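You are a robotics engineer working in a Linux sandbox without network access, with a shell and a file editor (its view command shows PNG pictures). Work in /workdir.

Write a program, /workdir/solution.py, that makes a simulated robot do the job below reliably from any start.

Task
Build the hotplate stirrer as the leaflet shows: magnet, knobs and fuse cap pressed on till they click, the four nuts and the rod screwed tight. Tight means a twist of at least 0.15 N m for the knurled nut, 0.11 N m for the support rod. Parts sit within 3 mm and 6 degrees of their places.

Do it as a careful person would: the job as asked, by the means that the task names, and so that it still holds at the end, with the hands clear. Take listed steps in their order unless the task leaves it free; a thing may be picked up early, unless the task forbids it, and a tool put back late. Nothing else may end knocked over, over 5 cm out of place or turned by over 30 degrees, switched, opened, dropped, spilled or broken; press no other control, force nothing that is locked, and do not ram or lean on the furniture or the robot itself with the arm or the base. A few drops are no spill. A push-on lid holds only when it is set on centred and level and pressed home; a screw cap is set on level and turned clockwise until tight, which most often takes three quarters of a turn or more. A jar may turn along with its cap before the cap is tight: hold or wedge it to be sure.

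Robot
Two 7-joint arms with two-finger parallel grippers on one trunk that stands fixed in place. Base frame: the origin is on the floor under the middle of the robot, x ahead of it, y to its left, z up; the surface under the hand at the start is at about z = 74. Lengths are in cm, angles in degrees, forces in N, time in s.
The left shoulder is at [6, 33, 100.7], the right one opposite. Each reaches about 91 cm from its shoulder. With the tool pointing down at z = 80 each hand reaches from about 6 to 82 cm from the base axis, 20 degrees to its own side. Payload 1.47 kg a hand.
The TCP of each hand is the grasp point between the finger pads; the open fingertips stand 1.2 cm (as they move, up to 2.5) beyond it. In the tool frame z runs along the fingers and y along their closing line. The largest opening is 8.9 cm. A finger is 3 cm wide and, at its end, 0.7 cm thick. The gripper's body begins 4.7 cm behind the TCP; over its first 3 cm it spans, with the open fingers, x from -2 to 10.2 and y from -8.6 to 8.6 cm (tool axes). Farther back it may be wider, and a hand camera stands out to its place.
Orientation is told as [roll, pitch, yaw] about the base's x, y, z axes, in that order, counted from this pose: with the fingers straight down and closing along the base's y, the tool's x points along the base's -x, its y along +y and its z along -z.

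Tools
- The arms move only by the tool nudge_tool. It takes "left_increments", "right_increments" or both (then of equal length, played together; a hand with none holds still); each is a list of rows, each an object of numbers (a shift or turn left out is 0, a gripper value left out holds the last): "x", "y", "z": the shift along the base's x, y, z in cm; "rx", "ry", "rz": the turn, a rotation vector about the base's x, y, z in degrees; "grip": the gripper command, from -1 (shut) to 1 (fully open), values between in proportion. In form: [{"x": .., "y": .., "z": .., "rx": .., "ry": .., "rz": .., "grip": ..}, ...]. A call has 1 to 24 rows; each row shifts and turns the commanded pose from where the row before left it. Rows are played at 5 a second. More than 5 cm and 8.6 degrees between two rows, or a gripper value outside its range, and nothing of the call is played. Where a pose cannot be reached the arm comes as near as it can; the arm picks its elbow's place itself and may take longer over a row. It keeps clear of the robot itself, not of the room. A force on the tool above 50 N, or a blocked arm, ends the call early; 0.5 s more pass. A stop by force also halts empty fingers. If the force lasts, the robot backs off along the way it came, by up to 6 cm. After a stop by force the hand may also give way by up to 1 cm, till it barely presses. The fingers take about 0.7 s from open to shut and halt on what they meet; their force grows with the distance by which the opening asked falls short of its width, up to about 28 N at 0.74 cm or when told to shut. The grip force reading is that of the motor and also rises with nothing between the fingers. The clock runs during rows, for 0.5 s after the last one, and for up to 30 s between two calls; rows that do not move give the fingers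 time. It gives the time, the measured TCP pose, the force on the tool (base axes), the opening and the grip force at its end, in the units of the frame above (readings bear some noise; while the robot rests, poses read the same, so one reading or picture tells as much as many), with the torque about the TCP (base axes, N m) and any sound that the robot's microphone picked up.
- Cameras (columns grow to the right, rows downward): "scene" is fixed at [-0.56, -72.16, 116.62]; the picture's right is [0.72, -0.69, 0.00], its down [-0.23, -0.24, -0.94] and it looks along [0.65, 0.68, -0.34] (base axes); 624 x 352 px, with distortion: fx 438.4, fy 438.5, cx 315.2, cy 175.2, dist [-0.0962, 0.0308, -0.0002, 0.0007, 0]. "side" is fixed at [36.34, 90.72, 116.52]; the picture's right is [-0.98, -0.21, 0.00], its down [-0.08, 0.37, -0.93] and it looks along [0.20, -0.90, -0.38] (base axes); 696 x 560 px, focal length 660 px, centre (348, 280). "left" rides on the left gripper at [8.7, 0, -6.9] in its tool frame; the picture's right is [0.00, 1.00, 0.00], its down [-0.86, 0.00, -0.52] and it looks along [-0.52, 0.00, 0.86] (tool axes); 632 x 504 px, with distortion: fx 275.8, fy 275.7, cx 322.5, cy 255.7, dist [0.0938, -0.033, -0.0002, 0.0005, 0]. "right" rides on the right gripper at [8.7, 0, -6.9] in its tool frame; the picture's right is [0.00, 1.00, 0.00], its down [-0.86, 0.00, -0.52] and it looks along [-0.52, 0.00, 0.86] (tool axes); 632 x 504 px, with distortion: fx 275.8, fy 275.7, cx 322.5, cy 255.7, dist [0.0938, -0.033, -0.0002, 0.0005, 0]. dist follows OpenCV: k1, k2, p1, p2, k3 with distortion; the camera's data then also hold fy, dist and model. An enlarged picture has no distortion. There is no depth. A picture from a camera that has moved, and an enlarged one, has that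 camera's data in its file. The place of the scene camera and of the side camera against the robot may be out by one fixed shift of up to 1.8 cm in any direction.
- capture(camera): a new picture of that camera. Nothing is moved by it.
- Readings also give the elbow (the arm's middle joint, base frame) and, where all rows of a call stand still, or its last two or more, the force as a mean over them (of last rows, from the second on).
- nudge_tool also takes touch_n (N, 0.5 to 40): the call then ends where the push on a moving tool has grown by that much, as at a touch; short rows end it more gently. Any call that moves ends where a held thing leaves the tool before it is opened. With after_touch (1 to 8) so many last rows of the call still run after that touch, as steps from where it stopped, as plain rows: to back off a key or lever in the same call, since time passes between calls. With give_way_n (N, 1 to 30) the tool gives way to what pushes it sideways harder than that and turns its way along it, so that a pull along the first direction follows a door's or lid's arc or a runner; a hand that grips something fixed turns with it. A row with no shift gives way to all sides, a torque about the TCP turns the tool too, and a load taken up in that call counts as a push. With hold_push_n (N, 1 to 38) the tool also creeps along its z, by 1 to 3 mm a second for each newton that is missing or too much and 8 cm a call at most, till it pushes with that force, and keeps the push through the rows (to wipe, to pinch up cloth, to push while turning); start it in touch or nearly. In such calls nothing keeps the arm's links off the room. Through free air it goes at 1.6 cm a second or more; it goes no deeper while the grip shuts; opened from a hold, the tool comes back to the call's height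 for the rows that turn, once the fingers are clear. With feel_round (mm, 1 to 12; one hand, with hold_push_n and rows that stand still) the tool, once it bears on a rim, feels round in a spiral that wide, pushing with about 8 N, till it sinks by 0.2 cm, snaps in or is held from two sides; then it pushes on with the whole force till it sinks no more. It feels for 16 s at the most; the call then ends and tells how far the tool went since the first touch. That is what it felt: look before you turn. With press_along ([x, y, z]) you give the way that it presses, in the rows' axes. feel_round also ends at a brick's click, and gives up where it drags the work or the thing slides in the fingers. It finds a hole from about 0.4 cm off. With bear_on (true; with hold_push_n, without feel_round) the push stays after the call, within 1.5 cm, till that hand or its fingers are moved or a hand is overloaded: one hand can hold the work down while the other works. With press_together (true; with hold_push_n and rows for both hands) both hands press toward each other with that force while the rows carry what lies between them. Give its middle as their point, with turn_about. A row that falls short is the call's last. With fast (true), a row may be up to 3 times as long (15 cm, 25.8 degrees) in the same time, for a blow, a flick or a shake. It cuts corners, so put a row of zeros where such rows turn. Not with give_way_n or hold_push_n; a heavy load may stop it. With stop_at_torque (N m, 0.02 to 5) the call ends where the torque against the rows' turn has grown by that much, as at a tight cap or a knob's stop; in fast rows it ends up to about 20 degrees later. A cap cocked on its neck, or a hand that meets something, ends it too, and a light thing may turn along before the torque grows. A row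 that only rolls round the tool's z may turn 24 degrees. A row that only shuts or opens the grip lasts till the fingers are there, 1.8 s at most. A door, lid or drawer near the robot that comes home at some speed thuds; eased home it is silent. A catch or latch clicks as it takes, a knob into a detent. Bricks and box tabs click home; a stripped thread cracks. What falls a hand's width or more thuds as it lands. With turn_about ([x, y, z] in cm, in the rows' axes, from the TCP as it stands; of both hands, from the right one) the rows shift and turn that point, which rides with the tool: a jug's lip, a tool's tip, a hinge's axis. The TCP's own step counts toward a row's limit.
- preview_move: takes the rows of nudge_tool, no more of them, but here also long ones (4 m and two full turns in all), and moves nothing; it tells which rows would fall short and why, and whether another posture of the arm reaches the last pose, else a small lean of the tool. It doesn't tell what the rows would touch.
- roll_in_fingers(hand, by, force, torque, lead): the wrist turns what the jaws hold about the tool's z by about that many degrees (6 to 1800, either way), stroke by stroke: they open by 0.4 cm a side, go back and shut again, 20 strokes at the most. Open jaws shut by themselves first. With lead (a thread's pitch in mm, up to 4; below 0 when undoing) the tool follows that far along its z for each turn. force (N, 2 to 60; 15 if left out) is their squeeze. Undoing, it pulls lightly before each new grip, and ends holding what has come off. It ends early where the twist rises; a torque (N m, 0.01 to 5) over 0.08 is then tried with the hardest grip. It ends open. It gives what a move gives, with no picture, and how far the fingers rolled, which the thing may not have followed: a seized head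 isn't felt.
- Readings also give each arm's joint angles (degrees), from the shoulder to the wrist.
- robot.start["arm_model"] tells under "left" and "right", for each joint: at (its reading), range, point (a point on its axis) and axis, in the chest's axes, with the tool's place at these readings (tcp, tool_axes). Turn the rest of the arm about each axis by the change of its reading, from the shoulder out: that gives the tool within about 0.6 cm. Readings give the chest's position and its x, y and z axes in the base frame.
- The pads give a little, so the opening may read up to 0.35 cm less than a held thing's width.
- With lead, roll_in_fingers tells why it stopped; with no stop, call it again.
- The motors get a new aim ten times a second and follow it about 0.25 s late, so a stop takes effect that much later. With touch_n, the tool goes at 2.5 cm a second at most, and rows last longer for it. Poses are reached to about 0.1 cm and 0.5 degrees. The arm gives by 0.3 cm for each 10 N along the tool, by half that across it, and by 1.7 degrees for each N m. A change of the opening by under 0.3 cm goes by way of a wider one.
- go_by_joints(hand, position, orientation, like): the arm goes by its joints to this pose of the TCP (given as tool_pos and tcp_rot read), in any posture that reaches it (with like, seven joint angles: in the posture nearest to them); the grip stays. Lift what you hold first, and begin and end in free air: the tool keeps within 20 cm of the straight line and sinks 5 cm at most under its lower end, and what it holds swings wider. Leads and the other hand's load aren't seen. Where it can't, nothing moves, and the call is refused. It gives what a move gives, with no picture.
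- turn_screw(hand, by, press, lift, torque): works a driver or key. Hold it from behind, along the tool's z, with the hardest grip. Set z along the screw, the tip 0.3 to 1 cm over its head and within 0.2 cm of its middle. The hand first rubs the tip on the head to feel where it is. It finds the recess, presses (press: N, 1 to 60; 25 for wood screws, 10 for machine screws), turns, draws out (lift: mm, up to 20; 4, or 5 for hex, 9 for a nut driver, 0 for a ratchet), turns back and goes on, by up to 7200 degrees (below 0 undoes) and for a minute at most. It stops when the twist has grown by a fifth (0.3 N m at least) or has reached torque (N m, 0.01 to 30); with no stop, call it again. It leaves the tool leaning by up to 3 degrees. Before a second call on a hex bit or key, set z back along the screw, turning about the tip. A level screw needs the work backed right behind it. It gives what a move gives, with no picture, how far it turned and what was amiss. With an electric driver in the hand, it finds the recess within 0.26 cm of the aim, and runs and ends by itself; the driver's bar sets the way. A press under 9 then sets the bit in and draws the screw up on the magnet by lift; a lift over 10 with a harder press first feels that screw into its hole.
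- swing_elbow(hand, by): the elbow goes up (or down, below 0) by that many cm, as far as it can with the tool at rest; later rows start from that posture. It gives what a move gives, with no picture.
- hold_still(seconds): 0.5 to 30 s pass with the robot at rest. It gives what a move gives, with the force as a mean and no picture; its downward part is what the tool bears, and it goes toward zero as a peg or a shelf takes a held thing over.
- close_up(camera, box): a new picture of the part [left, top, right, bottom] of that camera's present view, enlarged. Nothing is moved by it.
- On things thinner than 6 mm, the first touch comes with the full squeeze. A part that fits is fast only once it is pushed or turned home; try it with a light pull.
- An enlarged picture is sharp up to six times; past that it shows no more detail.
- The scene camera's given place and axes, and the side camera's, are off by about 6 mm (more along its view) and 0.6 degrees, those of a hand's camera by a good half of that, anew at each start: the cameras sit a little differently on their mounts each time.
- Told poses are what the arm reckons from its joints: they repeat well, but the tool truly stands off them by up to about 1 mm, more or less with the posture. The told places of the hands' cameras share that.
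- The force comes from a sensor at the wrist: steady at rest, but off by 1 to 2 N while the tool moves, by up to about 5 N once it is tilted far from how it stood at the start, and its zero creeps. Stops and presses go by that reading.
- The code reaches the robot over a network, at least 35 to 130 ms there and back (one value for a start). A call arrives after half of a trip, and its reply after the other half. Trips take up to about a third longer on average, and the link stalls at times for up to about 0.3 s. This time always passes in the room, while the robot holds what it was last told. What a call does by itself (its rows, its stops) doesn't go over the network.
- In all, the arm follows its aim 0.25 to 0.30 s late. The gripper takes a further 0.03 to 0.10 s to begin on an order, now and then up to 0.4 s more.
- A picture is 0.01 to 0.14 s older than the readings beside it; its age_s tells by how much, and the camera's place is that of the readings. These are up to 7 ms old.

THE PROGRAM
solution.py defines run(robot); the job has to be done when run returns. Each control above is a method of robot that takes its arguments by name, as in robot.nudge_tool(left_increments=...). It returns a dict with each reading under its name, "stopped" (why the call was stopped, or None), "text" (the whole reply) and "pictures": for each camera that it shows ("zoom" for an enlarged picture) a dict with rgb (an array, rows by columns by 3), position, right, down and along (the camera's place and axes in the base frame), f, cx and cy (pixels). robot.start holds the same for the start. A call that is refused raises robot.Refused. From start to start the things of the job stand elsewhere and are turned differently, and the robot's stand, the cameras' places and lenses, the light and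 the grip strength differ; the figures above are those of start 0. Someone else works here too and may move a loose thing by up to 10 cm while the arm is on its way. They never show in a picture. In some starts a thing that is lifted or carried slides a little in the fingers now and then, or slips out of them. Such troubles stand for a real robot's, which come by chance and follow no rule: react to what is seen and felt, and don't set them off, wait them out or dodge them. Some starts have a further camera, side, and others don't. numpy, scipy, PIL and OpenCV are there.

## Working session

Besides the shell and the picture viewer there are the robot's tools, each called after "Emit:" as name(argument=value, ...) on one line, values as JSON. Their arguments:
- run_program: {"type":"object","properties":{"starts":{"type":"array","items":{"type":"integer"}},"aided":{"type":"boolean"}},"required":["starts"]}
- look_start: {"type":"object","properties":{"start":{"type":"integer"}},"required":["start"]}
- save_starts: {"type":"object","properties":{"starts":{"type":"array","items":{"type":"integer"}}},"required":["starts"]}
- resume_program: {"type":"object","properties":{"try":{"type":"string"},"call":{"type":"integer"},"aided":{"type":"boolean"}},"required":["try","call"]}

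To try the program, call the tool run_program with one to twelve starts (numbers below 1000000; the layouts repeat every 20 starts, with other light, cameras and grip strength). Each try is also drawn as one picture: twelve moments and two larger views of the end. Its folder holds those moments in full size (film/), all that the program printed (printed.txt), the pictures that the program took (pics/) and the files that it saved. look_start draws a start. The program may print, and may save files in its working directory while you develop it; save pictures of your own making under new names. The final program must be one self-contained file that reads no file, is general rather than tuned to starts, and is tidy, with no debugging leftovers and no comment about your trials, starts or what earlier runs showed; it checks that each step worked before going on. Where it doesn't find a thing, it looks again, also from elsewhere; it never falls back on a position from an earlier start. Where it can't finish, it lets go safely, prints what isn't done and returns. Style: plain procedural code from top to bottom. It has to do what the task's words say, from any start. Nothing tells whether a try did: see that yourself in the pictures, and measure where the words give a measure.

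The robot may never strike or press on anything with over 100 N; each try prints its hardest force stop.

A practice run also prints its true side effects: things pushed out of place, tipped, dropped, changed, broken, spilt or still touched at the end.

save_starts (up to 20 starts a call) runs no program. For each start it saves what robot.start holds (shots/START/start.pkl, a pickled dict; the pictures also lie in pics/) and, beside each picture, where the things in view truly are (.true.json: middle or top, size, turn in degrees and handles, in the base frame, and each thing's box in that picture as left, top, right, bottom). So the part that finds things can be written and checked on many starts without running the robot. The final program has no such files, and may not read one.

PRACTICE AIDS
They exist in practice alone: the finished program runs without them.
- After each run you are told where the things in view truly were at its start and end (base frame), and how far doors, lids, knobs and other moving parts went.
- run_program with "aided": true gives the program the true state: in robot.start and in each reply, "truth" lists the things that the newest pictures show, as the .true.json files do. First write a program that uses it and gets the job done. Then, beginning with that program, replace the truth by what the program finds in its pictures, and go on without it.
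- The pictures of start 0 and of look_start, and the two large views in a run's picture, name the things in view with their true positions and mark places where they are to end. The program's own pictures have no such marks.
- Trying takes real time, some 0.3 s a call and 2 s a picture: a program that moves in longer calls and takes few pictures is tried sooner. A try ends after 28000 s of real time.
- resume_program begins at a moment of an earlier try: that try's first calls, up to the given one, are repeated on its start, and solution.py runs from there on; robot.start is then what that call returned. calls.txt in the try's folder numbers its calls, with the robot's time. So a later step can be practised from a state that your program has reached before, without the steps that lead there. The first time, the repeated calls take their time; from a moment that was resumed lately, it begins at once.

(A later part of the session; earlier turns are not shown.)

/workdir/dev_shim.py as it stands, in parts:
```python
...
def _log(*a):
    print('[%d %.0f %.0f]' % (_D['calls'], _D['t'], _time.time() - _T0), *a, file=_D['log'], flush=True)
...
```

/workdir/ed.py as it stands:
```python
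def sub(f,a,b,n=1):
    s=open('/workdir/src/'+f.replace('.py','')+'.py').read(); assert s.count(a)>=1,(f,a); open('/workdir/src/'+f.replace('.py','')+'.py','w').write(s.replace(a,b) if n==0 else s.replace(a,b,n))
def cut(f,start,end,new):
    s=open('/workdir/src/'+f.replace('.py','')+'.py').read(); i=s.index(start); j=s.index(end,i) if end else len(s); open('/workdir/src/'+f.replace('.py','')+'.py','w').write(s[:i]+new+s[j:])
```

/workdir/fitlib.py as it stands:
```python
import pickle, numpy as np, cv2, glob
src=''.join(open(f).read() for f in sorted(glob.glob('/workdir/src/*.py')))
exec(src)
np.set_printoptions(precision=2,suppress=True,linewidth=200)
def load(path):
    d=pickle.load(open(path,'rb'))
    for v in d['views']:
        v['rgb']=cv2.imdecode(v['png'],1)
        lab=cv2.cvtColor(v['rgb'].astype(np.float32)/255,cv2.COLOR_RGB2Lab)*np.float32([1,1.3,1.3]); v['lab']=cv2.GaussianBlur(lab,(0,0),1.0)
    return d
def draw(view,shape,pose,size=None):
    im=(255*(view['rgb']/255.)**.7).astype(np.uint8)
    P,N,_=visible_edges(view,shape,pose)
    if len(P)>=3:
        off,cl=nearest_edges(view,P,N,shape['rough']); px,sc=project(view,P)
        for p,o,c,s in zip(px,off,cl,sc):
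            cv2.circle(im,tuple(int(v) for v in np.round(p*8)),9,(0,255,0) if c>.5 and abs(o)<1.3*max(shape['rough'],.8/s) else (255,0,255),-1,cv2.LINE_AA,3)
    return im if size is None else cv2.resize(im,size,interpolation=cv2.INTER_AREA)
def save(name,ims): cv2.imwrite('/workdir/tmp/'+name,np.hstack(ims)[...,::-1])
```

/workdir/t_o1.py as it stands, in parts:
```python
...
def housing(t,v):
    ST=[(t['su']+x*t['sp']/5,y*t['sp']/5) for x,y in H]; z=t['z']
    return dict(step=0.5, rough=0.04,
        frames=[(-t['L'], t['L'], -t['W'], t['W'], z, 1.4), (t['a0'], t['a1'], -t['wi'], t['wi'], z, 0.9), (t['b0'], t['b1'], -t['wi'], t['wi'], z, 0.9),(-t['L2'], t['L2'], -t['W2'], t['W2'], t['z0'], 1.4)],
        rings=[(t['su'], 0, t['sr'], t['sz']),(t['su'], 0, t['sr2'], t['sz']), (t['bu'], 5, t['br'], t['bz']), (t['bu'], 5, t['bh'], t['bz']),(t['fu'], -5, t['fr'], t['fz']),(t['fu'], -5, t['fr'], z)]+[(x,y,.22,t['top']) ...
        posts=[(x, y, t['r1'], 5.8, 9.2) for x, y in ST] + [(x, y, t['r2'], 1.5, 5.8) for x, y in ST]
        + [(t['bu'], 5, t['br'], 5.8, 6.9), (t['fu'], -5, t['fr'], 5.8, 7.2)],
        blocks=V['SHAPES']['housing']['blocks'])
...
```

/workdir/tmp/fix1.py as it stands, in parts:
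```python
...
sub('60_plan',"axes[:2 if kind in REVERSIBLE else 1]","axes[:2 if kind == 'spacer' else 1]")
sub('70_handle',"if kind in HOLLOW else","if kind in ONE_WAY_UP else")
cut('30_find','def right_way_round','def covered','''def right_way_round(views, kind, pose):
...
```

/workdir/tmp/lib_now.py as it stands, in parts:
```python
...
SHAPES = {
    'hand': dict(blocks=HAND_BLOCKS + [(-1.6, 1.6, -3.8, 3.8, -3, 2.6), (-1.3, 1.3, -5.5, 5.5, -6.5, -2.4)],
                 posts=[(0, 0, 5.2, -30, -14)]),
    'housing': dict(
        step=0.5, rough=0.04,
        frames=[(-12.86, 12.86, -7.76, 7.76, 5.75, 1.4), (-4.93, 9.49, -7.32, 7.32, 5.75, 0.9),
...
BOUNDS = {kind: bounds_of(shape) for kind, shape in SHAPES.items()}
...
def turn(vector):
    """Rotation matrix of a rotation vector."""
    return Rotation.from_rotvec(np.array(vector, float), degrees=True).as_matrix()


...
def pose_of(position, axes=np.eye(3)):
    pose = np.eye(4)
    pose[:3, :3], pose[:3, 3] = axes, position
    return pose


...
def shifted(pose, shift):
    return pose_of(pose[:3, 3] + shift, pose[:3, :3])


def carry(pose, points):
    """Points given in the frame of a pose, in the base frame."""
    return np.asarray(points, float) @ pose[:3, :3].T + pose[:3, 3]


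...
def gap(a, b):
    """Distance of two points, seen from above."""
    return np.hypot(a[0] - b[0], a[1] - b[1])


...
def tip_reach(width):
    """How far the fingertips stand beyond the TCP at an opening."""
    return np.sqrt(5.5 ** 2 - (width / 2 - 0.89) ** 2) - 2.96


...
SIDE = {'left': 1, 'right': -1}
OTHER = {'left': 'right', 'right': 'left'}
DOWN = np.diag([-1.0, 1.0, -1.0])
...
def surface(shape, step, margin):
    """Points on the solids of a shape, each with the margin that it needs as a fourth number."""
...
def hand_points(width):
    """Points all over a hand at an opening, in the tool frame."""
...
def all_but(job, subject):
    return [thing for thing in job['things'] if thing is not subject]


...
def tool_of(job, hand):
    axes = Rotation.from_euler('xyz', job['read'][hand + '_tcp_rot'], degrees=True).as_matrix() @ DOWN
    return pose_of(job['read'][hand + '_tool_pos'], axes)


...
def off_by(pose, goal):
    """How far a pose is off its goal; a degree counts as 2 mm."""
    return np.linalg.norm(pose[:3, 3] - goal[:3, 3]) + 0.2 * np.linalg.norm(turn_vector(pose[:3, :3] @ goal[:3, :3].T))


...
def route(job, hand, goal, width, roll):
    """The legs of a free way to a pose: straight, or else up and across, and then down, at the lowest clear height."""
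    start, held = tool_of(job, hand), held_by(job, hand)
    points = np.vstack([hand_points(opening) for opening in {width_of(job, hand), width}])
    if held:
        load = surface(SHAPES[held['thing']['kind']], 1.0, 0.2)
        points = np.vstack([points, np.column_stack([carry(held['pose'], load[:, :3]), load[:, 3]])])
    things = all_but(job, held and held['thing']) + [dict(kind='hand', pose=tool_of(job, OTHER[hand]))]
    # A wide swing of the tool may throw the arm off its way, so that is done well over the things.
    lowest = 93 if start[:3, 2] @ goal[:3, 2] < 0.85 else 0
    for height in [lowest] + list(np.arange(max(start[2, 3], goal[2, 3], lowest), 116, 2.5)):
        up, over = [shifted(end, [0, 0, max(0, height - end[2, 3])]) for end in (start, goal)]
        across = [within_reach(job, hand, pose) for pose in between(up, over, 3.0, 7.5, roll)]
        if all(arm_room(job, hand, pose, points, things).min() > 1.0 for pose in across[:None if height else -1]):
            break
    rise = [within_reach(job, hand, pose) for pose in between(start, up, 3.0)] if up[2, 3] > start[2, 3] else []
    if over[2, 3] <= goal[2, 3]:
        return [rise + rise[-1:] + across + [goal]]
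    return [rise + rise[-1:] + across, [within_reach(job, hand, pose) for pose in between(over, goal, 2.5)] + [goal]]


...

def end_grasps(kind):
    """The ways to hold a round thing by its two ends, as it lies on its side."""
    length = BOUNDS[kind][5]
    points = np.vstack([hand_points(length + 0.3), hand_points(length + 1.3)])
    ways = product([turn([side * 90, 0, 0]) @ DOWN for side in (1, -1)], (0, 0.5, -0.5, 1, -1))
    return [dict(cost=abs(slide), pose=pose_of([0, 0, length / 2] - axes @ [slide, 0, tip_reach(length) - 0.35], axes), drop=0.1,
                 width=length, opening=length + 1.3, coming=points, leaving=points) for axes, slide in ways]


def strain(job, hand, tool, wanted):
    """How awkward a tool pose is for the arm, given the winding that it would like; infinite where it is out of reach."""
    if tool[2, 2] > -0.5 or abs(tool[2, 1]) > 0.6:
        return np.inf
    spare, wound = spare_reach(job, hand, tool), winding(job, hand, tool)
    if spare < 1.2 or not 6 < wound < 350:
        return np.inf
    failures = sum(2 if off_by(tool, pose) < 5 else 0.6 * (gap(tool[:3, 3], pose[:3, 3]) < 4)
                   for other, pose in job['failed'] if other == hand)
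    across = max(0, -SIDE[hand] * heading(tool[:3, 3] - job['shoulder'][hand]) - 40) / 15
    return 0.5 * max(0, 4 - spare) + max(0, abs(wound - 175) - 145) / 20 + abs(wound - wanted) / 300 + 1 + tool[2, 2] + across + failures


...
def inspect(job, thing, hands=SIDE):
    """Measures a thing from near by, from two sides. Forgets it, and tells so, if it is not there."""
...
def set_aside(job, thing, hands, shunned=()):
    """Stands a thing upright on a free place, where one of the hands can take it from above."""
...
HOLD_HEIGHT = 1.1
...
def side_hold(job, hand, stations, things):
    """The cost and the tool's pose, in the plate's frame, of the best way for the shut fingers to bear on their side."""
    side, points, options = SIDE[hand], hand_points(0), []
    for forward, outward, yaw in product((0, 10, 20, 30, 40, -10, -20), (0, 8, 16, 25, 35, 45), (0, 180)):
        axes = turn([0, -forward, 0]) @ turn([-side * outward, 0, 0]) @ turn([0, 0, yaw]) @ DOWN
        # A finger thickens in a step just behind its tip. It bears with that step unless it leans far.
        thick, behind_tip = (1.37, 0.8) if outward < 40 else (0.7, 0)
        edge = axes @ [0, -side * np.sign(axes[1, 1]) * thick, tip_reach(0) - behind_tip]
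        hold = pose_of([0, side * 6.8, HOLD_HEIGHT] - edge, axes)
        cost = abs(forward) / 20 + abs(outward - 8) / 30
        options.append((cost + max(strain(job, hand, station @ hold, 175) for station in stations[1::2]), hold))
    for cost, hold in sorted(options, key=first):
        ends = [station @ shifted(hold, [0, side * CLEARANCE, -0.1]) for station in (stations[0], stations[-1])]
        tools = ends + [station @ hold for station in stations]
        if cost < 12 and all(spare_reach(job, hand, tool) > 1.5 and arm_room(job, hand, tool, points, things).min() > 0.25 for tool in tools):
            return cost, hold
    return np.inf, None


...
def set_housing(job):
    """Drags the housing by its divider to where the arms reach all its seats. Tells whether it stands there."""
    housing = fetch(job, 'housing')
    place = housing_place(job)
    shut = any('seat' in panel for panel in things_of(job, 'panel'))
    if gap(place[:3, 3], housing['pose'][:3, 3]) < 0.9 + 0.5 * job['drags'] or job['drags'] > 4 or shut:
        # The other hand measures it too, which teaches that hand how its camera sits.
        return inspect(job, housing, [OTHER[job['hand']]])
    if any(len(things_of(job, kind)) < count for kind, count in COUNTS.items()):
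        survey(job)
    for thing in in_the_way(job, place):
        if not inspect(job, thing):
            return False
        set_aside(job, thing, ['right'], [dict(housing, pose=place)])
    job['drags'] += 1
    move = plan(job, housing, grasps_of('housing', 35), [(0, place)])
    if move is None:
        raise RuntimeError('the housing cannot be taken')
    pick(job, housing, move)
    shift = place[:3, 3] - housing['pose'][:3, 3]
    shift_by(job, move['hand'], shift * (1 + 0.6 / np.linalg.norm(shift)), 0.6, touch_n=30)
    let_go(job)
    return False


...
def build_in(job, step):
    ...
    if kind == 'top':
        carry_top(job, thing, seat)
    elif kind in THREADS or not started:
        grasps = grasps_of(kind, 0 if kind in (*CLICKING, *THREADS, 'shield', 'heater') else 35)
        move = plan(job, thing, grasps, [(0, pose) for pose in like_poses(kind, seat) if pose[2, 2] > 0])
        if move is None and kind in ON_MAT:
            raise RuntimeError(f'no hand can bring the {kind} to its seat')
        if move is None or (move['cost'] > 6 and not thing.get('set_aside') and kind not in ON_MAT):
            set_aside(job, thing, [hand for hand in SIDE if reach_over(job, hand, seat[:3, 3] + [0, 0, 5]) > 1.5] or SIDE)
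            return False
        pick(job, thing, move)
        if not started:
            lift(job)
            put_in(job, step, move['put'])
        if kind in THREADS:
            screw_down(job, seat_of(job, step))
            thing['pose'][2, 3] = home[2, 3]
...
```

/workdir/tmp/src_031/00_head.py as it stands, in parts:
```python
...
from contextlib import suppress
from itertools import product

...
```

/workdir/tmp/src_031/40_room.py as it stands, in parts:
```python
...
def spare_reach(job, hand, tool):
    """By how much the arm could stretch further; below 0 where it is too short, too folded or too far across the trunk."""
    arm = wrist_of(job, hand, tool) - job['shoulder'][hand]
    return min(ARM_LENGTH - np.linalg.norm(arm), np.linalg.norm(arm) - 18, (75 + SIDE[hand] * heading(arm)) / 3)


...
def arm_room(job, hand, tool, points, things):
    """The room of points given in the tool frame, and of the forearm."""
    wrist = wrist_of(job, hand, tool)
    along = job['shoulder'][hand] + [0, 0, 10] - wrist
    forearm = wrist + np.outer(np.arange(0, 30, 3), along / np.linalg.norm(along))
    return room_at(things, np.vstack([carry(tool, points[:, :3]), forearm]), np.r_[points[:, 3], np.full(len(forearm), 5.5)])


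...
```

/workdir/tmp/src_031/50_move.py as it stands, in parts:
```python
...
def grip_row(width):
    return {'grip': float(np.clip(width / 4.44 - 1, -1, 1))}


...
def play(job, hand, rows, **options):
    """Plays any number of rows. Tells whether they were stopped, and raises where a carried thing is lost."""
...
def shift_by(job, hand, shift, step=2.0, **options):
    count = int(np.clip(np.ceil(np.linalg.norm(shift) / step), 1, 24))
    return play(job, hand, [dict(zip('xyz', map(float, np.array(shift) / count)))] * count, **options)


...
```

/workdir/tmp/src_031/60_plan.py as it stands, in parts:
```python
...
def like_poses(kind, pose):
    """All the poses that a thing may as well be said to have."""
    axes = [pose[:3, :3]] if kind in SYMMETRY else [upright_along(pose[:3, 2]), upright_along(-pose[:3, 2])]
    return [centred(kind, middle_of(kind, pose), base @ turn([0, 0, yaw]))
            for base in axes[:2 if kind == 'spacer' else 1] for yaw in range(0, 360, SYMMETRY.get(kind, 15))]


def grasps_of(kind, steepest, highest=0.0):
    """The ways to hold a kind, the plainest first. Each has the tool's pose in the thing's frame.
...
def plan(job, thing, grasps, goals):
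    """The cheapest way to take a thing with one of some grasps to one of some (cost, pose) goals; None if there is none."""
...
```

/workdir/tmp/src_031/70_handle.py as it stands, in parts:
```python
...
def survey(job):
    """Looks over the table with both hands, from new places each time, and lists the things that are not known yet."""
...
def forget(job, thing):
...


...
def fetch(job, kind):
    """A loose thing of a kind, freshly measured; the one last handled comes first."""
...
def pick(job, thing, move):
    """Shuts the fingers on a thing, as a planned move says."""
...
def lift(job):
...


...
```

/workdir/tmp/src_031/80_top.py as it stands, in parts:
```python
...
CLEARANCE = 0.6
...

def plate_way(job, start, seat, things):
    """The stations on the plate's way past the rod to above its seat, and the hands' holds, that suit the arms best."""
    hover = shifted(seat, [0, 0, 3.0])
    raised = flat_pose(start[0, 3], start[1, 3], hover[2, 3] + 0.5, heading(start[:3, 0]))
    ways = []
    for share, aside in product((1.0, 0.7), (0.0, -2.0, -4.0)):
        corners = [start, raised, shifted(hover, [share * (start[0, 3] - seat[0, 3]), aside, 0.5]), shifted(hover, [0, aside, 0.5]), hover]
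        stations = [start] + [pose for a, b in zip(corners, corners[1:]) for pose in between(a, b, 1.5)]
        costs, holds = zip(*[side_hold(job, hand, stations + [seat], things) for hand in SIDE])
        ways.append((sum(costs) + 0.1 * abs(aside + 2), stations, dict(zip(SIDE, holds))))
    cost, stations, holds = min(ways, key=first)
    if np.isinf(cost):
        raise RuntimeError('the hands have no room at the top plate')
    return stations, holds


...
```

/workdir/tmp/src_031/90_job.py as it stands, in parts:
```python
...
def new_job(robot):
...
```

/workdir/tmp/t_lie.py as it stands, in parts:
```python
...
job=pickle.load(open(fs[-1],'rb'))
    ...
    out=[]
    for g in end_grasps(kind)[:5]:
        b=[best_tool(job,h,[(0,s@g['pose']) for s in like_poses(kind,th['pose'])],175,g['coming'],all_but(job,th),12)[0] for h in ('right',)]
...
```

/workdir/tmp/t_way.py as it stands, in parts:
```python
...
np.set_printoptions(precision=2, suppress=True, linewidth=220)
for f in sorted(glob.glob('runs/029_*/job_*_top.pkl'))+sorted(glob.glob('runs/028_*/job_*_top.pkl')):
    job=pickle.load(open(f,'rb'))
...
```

```bash
cd /workdir && python3 - <<'E'
from ed import *
cut('80_top', "    for forward, outward, yaw in product((0, 10, 20, 30, 40, -10, -20)", "    for cost, hold in sorted(options, key=first):", """    for forward, outward, higher, yaw in product(range(-20, 41, 5), (0, 4, 8, 12, 16, 20, 25, 30, 35), (0, 0.4, 0.8), (0, 180)):
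        axes = turn([0, -forward, 0]) @ turn([-side * outward, 0, 0]) @ turn([0, 0, yaw]) @ DOWN
        # A finger thickens in a step just behind its tip, and it bears with that step.
        edge = axes @ [0, -side * np.sign(axes[1, 1]) * 1.37, tip_reach(0) - 0.8]
        hold = pose_of([0, side * 6.8, HOLD_HEIGHT + higher] - edge, axes)
        cost = abs(forward) / 20 + abs(outward - 8) / 30 + 2 * higher
        options.append((cost + max(strain(job, hand, station @ hold, 175) for station in stations[::-5] + stations[:1]), hold))
""")
sub('50_move', """        load = surface(SHAPES[held['thing']['kind']], 1.0, 0.2)
        points = np.vstack([points, np.column_stack([carry(held['pose'], load[:, :3]), load[:, 3]])])
    things = all_but(job, held and held['thing']) + [dict(kind='hand', pose=tool_of(job, OTHER[hand]))]
""", """        # A load sags and sways in the fingers, and the more so the farther it stands out from them.
        load = carry(held['pose'], surface(SHAPES[held['thing']['kind']], 1.0, 0)[:, :3])
        points = np.vstack([points, np.column_stack([load, 0.2 + 0.2 * np.maximum(0, gap(load.T, (0, 0)) - 3)])])
    things = all_but(job, held and held['thing']) + [dict(kind='hand', pose=tool_of(job, OTHER[hand]))]
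    # A light touch tips the rod in its stand, so it counts as taller than it is.
    things += [dict(rod, pose=shifted(rod['pose'], [0, 0, 1.5])) for rod in things if rod['kind'] == 'rod']
""")
sub('90_job', """        return inspect(job, housing, [OTHER[job['hand']]])
""", """        pose = housing['pose']
        return inspect(job, housing, [OTHER[job['hand']]]) and off_by(pose, housing['pose']) < 2
""")
sub('90_job', """            set_aside(job, thing, [hand for hand in SIDE if reach_over""", """            # If it has been set aside before, it is the seat that may be out of reach.
            job['housing_astray'] = thing.get('set_aside', False)
            set_aside(job, thing, [hand for hand in SIDE if reach_over""")
cut('60_plan', "def end_grasps(kind):", "def strain(", '''def lying_grasps(kind):
    """The ways to hold a round thing that lies on its side from above: by its two ends, or across it."""
    radius, length = BOUNDS[kind][[1, 5]]
    ways = [(turn([side * 90, 0, 0]) @ DOWN, length) for side in (1, -1)] + [(turn([0, side * 90, 0]) @ DOWN, 2 * radius) for side in (1, -1)]
    grasps = []
    for axes, width in ways:
        points = np.vstack([hand_points(width + 0.3), hand_points(width + 1.3)])
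        for slide, deep in product((0, 0.5, -0.5, 1, -1), (0.35, 0.05)):
            pose = pose_of([0, 0, length / 2] - axes @ [slide, 0, tip_reach(width) - deep], axes)
            grasps.append(dict(cost=abs(slide) + (deep < 0.3) * (1.5 if width == length else 4), pose=pose, drop=0.1,
                               width=width, opening=width + 1.3, coming=points, leaving=points))
    return sorted(grasps, key=lambda grasp: grasp['cost'])


''')
sub('70_handle', "end_grasps(kind)", "lying_grasps(kind)")
E
cat src/*.py > tmp/lib_now.py; sed -i 's/runs\/029_\*/runs\/031_*/; s/runs\/028_\*/runs\/029_*/' tmp/t_way.py; timeout 570 python3 tmp/t_way.py & sed -i 's/end_grasps(kind)\[:5\]/lying_grasps(kind)[::4]/' tmp/t_lie.py; python3 tmp/t_lie.py | tail -7; wait
```

```text
51 [ 42.04 -10.19  74.8 ] [-0.99 -0.14  0.07] 18 [12, 12, 12, 12, 12, 12, 12, 12, 12, np.float64(1.6)]
52 [ 41.98 -10.24  74.9 ] [-0.99 -0.14  0.02] 18 [12, 12, 12, 12, 12, np.float64(0.2), np.float64(0.2), np.float64(0.2), 12, np.float64(1.1)]
53 [ 42.03 -10.17  74.75] [-0.99 -0.15  0.06] 18 [12, 12, 12, 12, 12, 12, 12, 12, 12, np.float64(1.7)]
62 [ 42.05 -10.1   74.78] [-0.99 -0.12  0.05] 18 [12, 12, 12, 12, 12, 12, 12, 12, 12, np.float64(1.5)]
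63 [ 42.14 -10.09  74.73] [-0.99 -0.15 -0.04] 18 [12, 12, 12, 12, 12, np.float64(0.2), np.float64(0.2), np.float64(0.2), 12, 12]
64 [ 42.23 -10.15  74.6 ] [0.95 0.23 0.2 ] 30 [12, 12, 12, 12, 12, np.float64(0.2), np.float64(0.2), np.float64(0.2), 12, 12]
65 [ 42.03 -10.17  75.01] [-0.99 -0.08 -0.07] 12 [np.float64(0.2), np.float64(0.2), 12, np.float64(0.2), 12, np.float64(0.2), np.float64(0.2), np.float64(0.2), 12, np.float64(0.4)]
031_start1020/ 30 l [0.   8.39 2.56] z[ 0.   -0.14 -0.99] r [-0.27 -8.28  2.64] z[ 0.17  0.07 -0.98] 4.3s | 0:0.2/0.2 90:0.1/0.4 -180:0.3/0.4 -90:0.3/0.1
031_start1021/ 35 l [0.   8.28 2.67] z[ 0.   -0.07 -1.  ] r [-0.46 -8.66  2.1 ] z[ 0.4   0.34 -0.85] 3.4s | -4:0.2/0.4 86:0.2/0.8 176:0.2/0.5 -94:0.1/0.1
031_start1023/ 33 l [0.   8.17 2.77] z[ 0.  0. -1.] r [-0.24 -8.75  2.  ] z[ 0.23  0.42 -0.88] 4.6s | 1:0.2/0.6 91:0.3/1.5 -179:0.2/1.3 -89:0.2/0.5
031_start1025/ 33 l [0.   8.17 2.77] z[ 0.  0. -1.] r [-0.21 -8.58  2.31] z[ 0.17  0.28 -0.95] 3.0s | 5:0.2/0.3 95:0.4/0.7 -175:0.1/0.4 -85:0.2/0.1
031_start1026/ 37 l [0.   8.39 2.56] z[ 0.   -0.14 -0.99] r [-0.55 -8.66  2.05] z[ 0.47  0.34 -0.81] 3.4s | -2:0.2/0.4 88:0.1/0.8 178:0.2/0.5 -92:0.1/0.1
031_start1028/ 35 l [-0.54  8.28  2.57] z[ 0.34 -0.07 -0.94] r [-0.52 -8.58  2.61] z[ 0.41  0.28 -0.87] 10.8s | 4:0.5/1.3 94:1.3/1.4 -176:0.2/0.8 -86:0.2/0.1
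031_start1031/ 33 l [0.   8.28 2.67] z[ 0.   -0.07 -1.  ] r [-0.13 -8.39  2.56] z[ 0.09  0.14 -0.99] 5.5s | 3:0.2/0.2 93:0.2/1.0 -177:0.2/1.4 -87:0.2/0.1
031_start1033/ 36 l [0.   8.39 2.56] z[ 0.   -0.14 -0.99] r [-0.73 -8.39  2.36] z[ 0.5   0.14 -0.86] 4.2s | 4:0.3/0.2 94:0.1/0.1 -176:0.4/0.2 -86:0.5/0.1
031_start1034/ 33 l [0.   8.28 2.67] z[ 0.   -0.07 -1.  ] r [-0.13 -8.39  2.56] z[ 0.09  0.14 -0.99] 2.8s | 1:0.2/0.2 91:0.3/0.3 -179:0.5/0.2 -89:0.5/0.1
031_start1035/ 35 l [0.   8.17 2.77] z[ 0.  0. -1.] r [-0.46 -8.49  2.37] z[ 0.33  0.21 -0.92] 3.1s | -0:0.2/0.3 90:0.4/0.6 180:0.2/0.3 -90:0.2/0.1
031_start1038/ 33 l [0.   8.28 2.67] z[ 0.   -0.07 -1.  ] r [-0.25 -8.39  2.54] z[ 0.17  0.14 -0.98] 4.6s | 4:0.2/0.3 94:0.3/0.4 -176:0.1/0.2 -86:0.8/0.1
029_start1000/ 32 l [0.   8.39 2.56] z[ 0.   -0.14 -0.99] r [-0.43 -8.17  2.71] z[ 0.26  0.   -0.97] 4.3s | 1:0.2/0.2 91:0.1/0.4 -179:0.3/0.4 -89:0.3/0.1
029_start1002/ 33 l [0.   8.39 2.56] z[ 0.   -0.14 -0.99] r [-0.28 -8.66  2.16] z[ 0.24  0.34 -0.91] 4.2s | -2:0.2/0.2 88:0.1/0.3 178:0.2/0.3 -92:0.2/0.1
029_start1003/ 33 l [0.   8.28 2.67] z[ 0.   -0.07 -1.  ] r [-0.24 -8.75  2.  ] z[ 0.23  0.42 -0.88] 2.9s | 1:0.2/0.5 91:0.2/1.4 -179:0.2/1.3 -89:0.2/0.5
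029_start1004/ 30 l [0.   8.39 2.56] z[ 0.   -0.14 -0.99] r [-0.   -8.28  2.67] z[ 0.    0.07 -1.  ] 4.0s | -0:0.2/0.2 90:0.1/0.4 180:0.8/0.4 -90:0.8/0.1
029_start1007/ 31 l [0.   8.49 2.45] z[ 0.   -0.21 -0.98] r [-0.38 -8.39  2.51] z[ 0.26  0.14 -0.96] 4.1s | 1:1.8/0.2 91:0.1/0.1 -179:0.5/0.2 -89:1.9/0.1
029_start1009/ 32 l [0.   8.17 2.77] z[ 0.  0. -1.] r [-0.38 -8.39  2.51] z[ 0.26  0.14 -0.96] 2.9s | 2:0.2/0.2 92:0.4/0.7 -178:0.1/0.4 -88:0.2/0.1
029_start1010/ 33 l [0.   8.28 2.67] z[ 0.   -0.07 -1.  ] r [-0.   -8.39  2.56] z[ 0.    0.14 -0.99] 3.0s | 1:0.3/0.2 91:0.3/0.3 -179:0.9/0.2 -89:1.0/0.1
029_start1012/ 31 l [0.   8.39 2.56] z[ 0.   -0.14 -0.99] r [-0.   -8.17  2.77] z[ 0.  0. -1.] 2.8s | 1:0.2/0.2 91:0.1/0.5 -179:0.9/0.5 -89:0.9/0.1
029_start1013/ 35 l [0.   8.39 2.56] z[ 0.   -0.14 -0.99] r [-0.73 -8.39  2.36] z[ 0.5   0.14 -0.86] 2.9s | 4:0.3/0.2 94:0.1/0.2 -176:0.4/0.2 -86:0.4/0.1
029_start1017/ 32 l [0.   8.39 2.56] z[ 0.   -0.14 -0.99] r [-0.   -8.39  2.56] z[ 0.    0.14 -0.99] 2.7s | -4:0.3/0.2 86:0.1/0.2 176:0.8/0.1 -94:0.9/0.1
029_start1019/ 32 l [0.   8.28 2.67] z[ 0.   -0.07 -1.  ] r [-0.28 -8.66  2.16] z[ 0.24  0.34 -0.91] 2.9s | -5:0.3/0.3 85:0.2/0.4 175:0.2/0.2 -95:0.2/0.1
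```

```bash
cd /workdir && python3 - <<'E'
from ed import *
cut('80_top', "    for cost, hold in sorted(options, key=first):", "def plate_way(", """    for need, (cost, hold) in product((0.25, -0.05), sorted(options, key=first)):
        ends = [station @ shifted(hold, [0, side * CLEARANCE, -0.1]) for station in (stations[0], stations[-1])]
        tools = chain(ends, (station @ hold for station in stations))
        if cost < 12 and all(spare_reach(job, hand, tool) > 1.3 and arm_room(job, hand, tool, points, things).min() > need for tool in tools):
            return cost + 3 * (need < 0), hold
    return np.inf, None


""")
sub('00_head', "from itertools import product", "from itertools import chain, product")
sub('60_plan', """        for slide, deep in product((0, 0.5, -0.5, 1, -1), (0.35, 0.05)):
""", """        for slide, deep in product((0, 0.5, -0.5, 1, -1), (0.35, -0.15 if width == length else 0.15)):
""")
sub('60_plan', "abs(slide) + (deep < 0.3) * (1.5 if width == length else 4)", "abs(slide) + 2 * (deep < 0.3)")
E
cat src/00_head.py; python3 tmp/t_lie.py | tail -7
cat > tmp/x_drop.py <<'E'
def _run(robot):
    job = new_job(robot)
    rng = np.random.default_rng(int(abs(robot.start['left_tool_pos'][0] + robot.start['right_tool_pos'][1]) * 1000))
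    for kind in ('fuse', 'rod'):
        thing = fetch(job, kind)
        move = plan(job, thing, grasps_of(kind, 35 if kind == 'fuse' else 0), [(0, p) for p in like_poses(kind, thing['pose'])])
        pick(job, thing, move); lift(job)
        hand = job['hand']; h = rng.uniform(3, 16) if kind == 'fuse' else rng.uniform(2, 9)
        shift_by(job, hand, [0, 0, h], 3.0)
        shift_by(job, hand, [0.6, -rng.uniform(0, 3), 0], 3.0)
        job['held'] = None
        play(job, hand, [grip_row(2.5)] + [{}] * 8)
        _log('DROPPED', kind, h, tool_of(job, hand)[:3, 3])
        shift_by(job, hand, [0, 0, 3], 3.0)
        forget(job, thing)
    _pickle.dump({k: v for k, v in job.items() if k not in ('robot', 'views')}, open('job_drop.pkl', 'wb'))
    _look = look
    seen = []
    def look2(job, hand, *a, **k):
        v = _look(job, hand, *a, **k); seen.append(v); return v
    globals()['look'] = look2
    globals()['sightings'] = lambda *a: []
    survey(job); survey(job)
    slim = [dict({k: v[k] for k in ('camera', 'f', 'centre', 'hidden_by', 'tool', 'open')}, png=cv2.imencode('.jpg', v['rgb'], [cv2.IMWRITE_JPEG_QUALITY, 97])[1]) for v in seen]
    _pickle.dump(dict(views=slim), open('views.pkl', 'wb'))
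E
CAP=600 X=tmp/x_drop.py ./mk.sh 'S'
```

```text
"""Builds the hotplate stirrer from its leaflet, guided by the two hand cameras and the wrist force.

Lengths are in cm and angles in degrees. A pose is a 4 x 4 matrix in the base frame.
"""
import re
from contextlib import suppress
from itertools import chain, product

import cv2
import numpy as np
from scipy.spatial.transform import Rotation

51 [ 42.04 -10.19  74.8 ] [-0.99 -0.14  0.07] 18 [12, 12, 12, 12, 12, np.float64(0.2), np.float64(0.2), 12, np.float64(0.2), np.float64(1.6)]
52 [ 41.98 -10.24  74.9 ] [-0.99 -0.14  0.02] 18 [12, 12, 12, 12, 12, np.float64(0.2), np.float64(0.2), 12, np.float64(0.2), np.float64(1.3)]
53 [ 42.03 -10.17  74.75] [-0.99 -0.15  0.06] 18 [12, 12, 12, 12, 12, np.float64(0.2), np.float64(0.2), 12, np.float64(0.2), 12]
62 [ 42.05 -10.1   74.78] [-0.99 -0.12  0.05] 18 [12, 12, 12, 12, 12, np.float64(0.2), np.float64(0.2), 12, np.float64(0.2), np.float64(1.4)]
63 [ 42.14 -10.09  74.73] [-0.99 -0.15 -0.04] 18 [12, 12, 12, 12, 12, np.float64(0.2), np.float64(0.2), 12, np.float64(0.2), 12]
64 [ 42.23 -10.15  74.6 ] [0.95 0.23 0.2 ] 30 [12, 12, 12, 12, 12, np.float64(0.2), np.float64(0.2), 12, np.float64(0.2), 12]
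65 [ 42.03 -10.17  75.01] [-0.99 -0.08 -0.07] 12 [np.float64(0.2), np.float64(0.2), 12, np.float64(0.2), 12, np.float64(0.2), np.float64(0.2), 12, np.float64(0.2), np.float64(0.7)]
2134 solution.py
```

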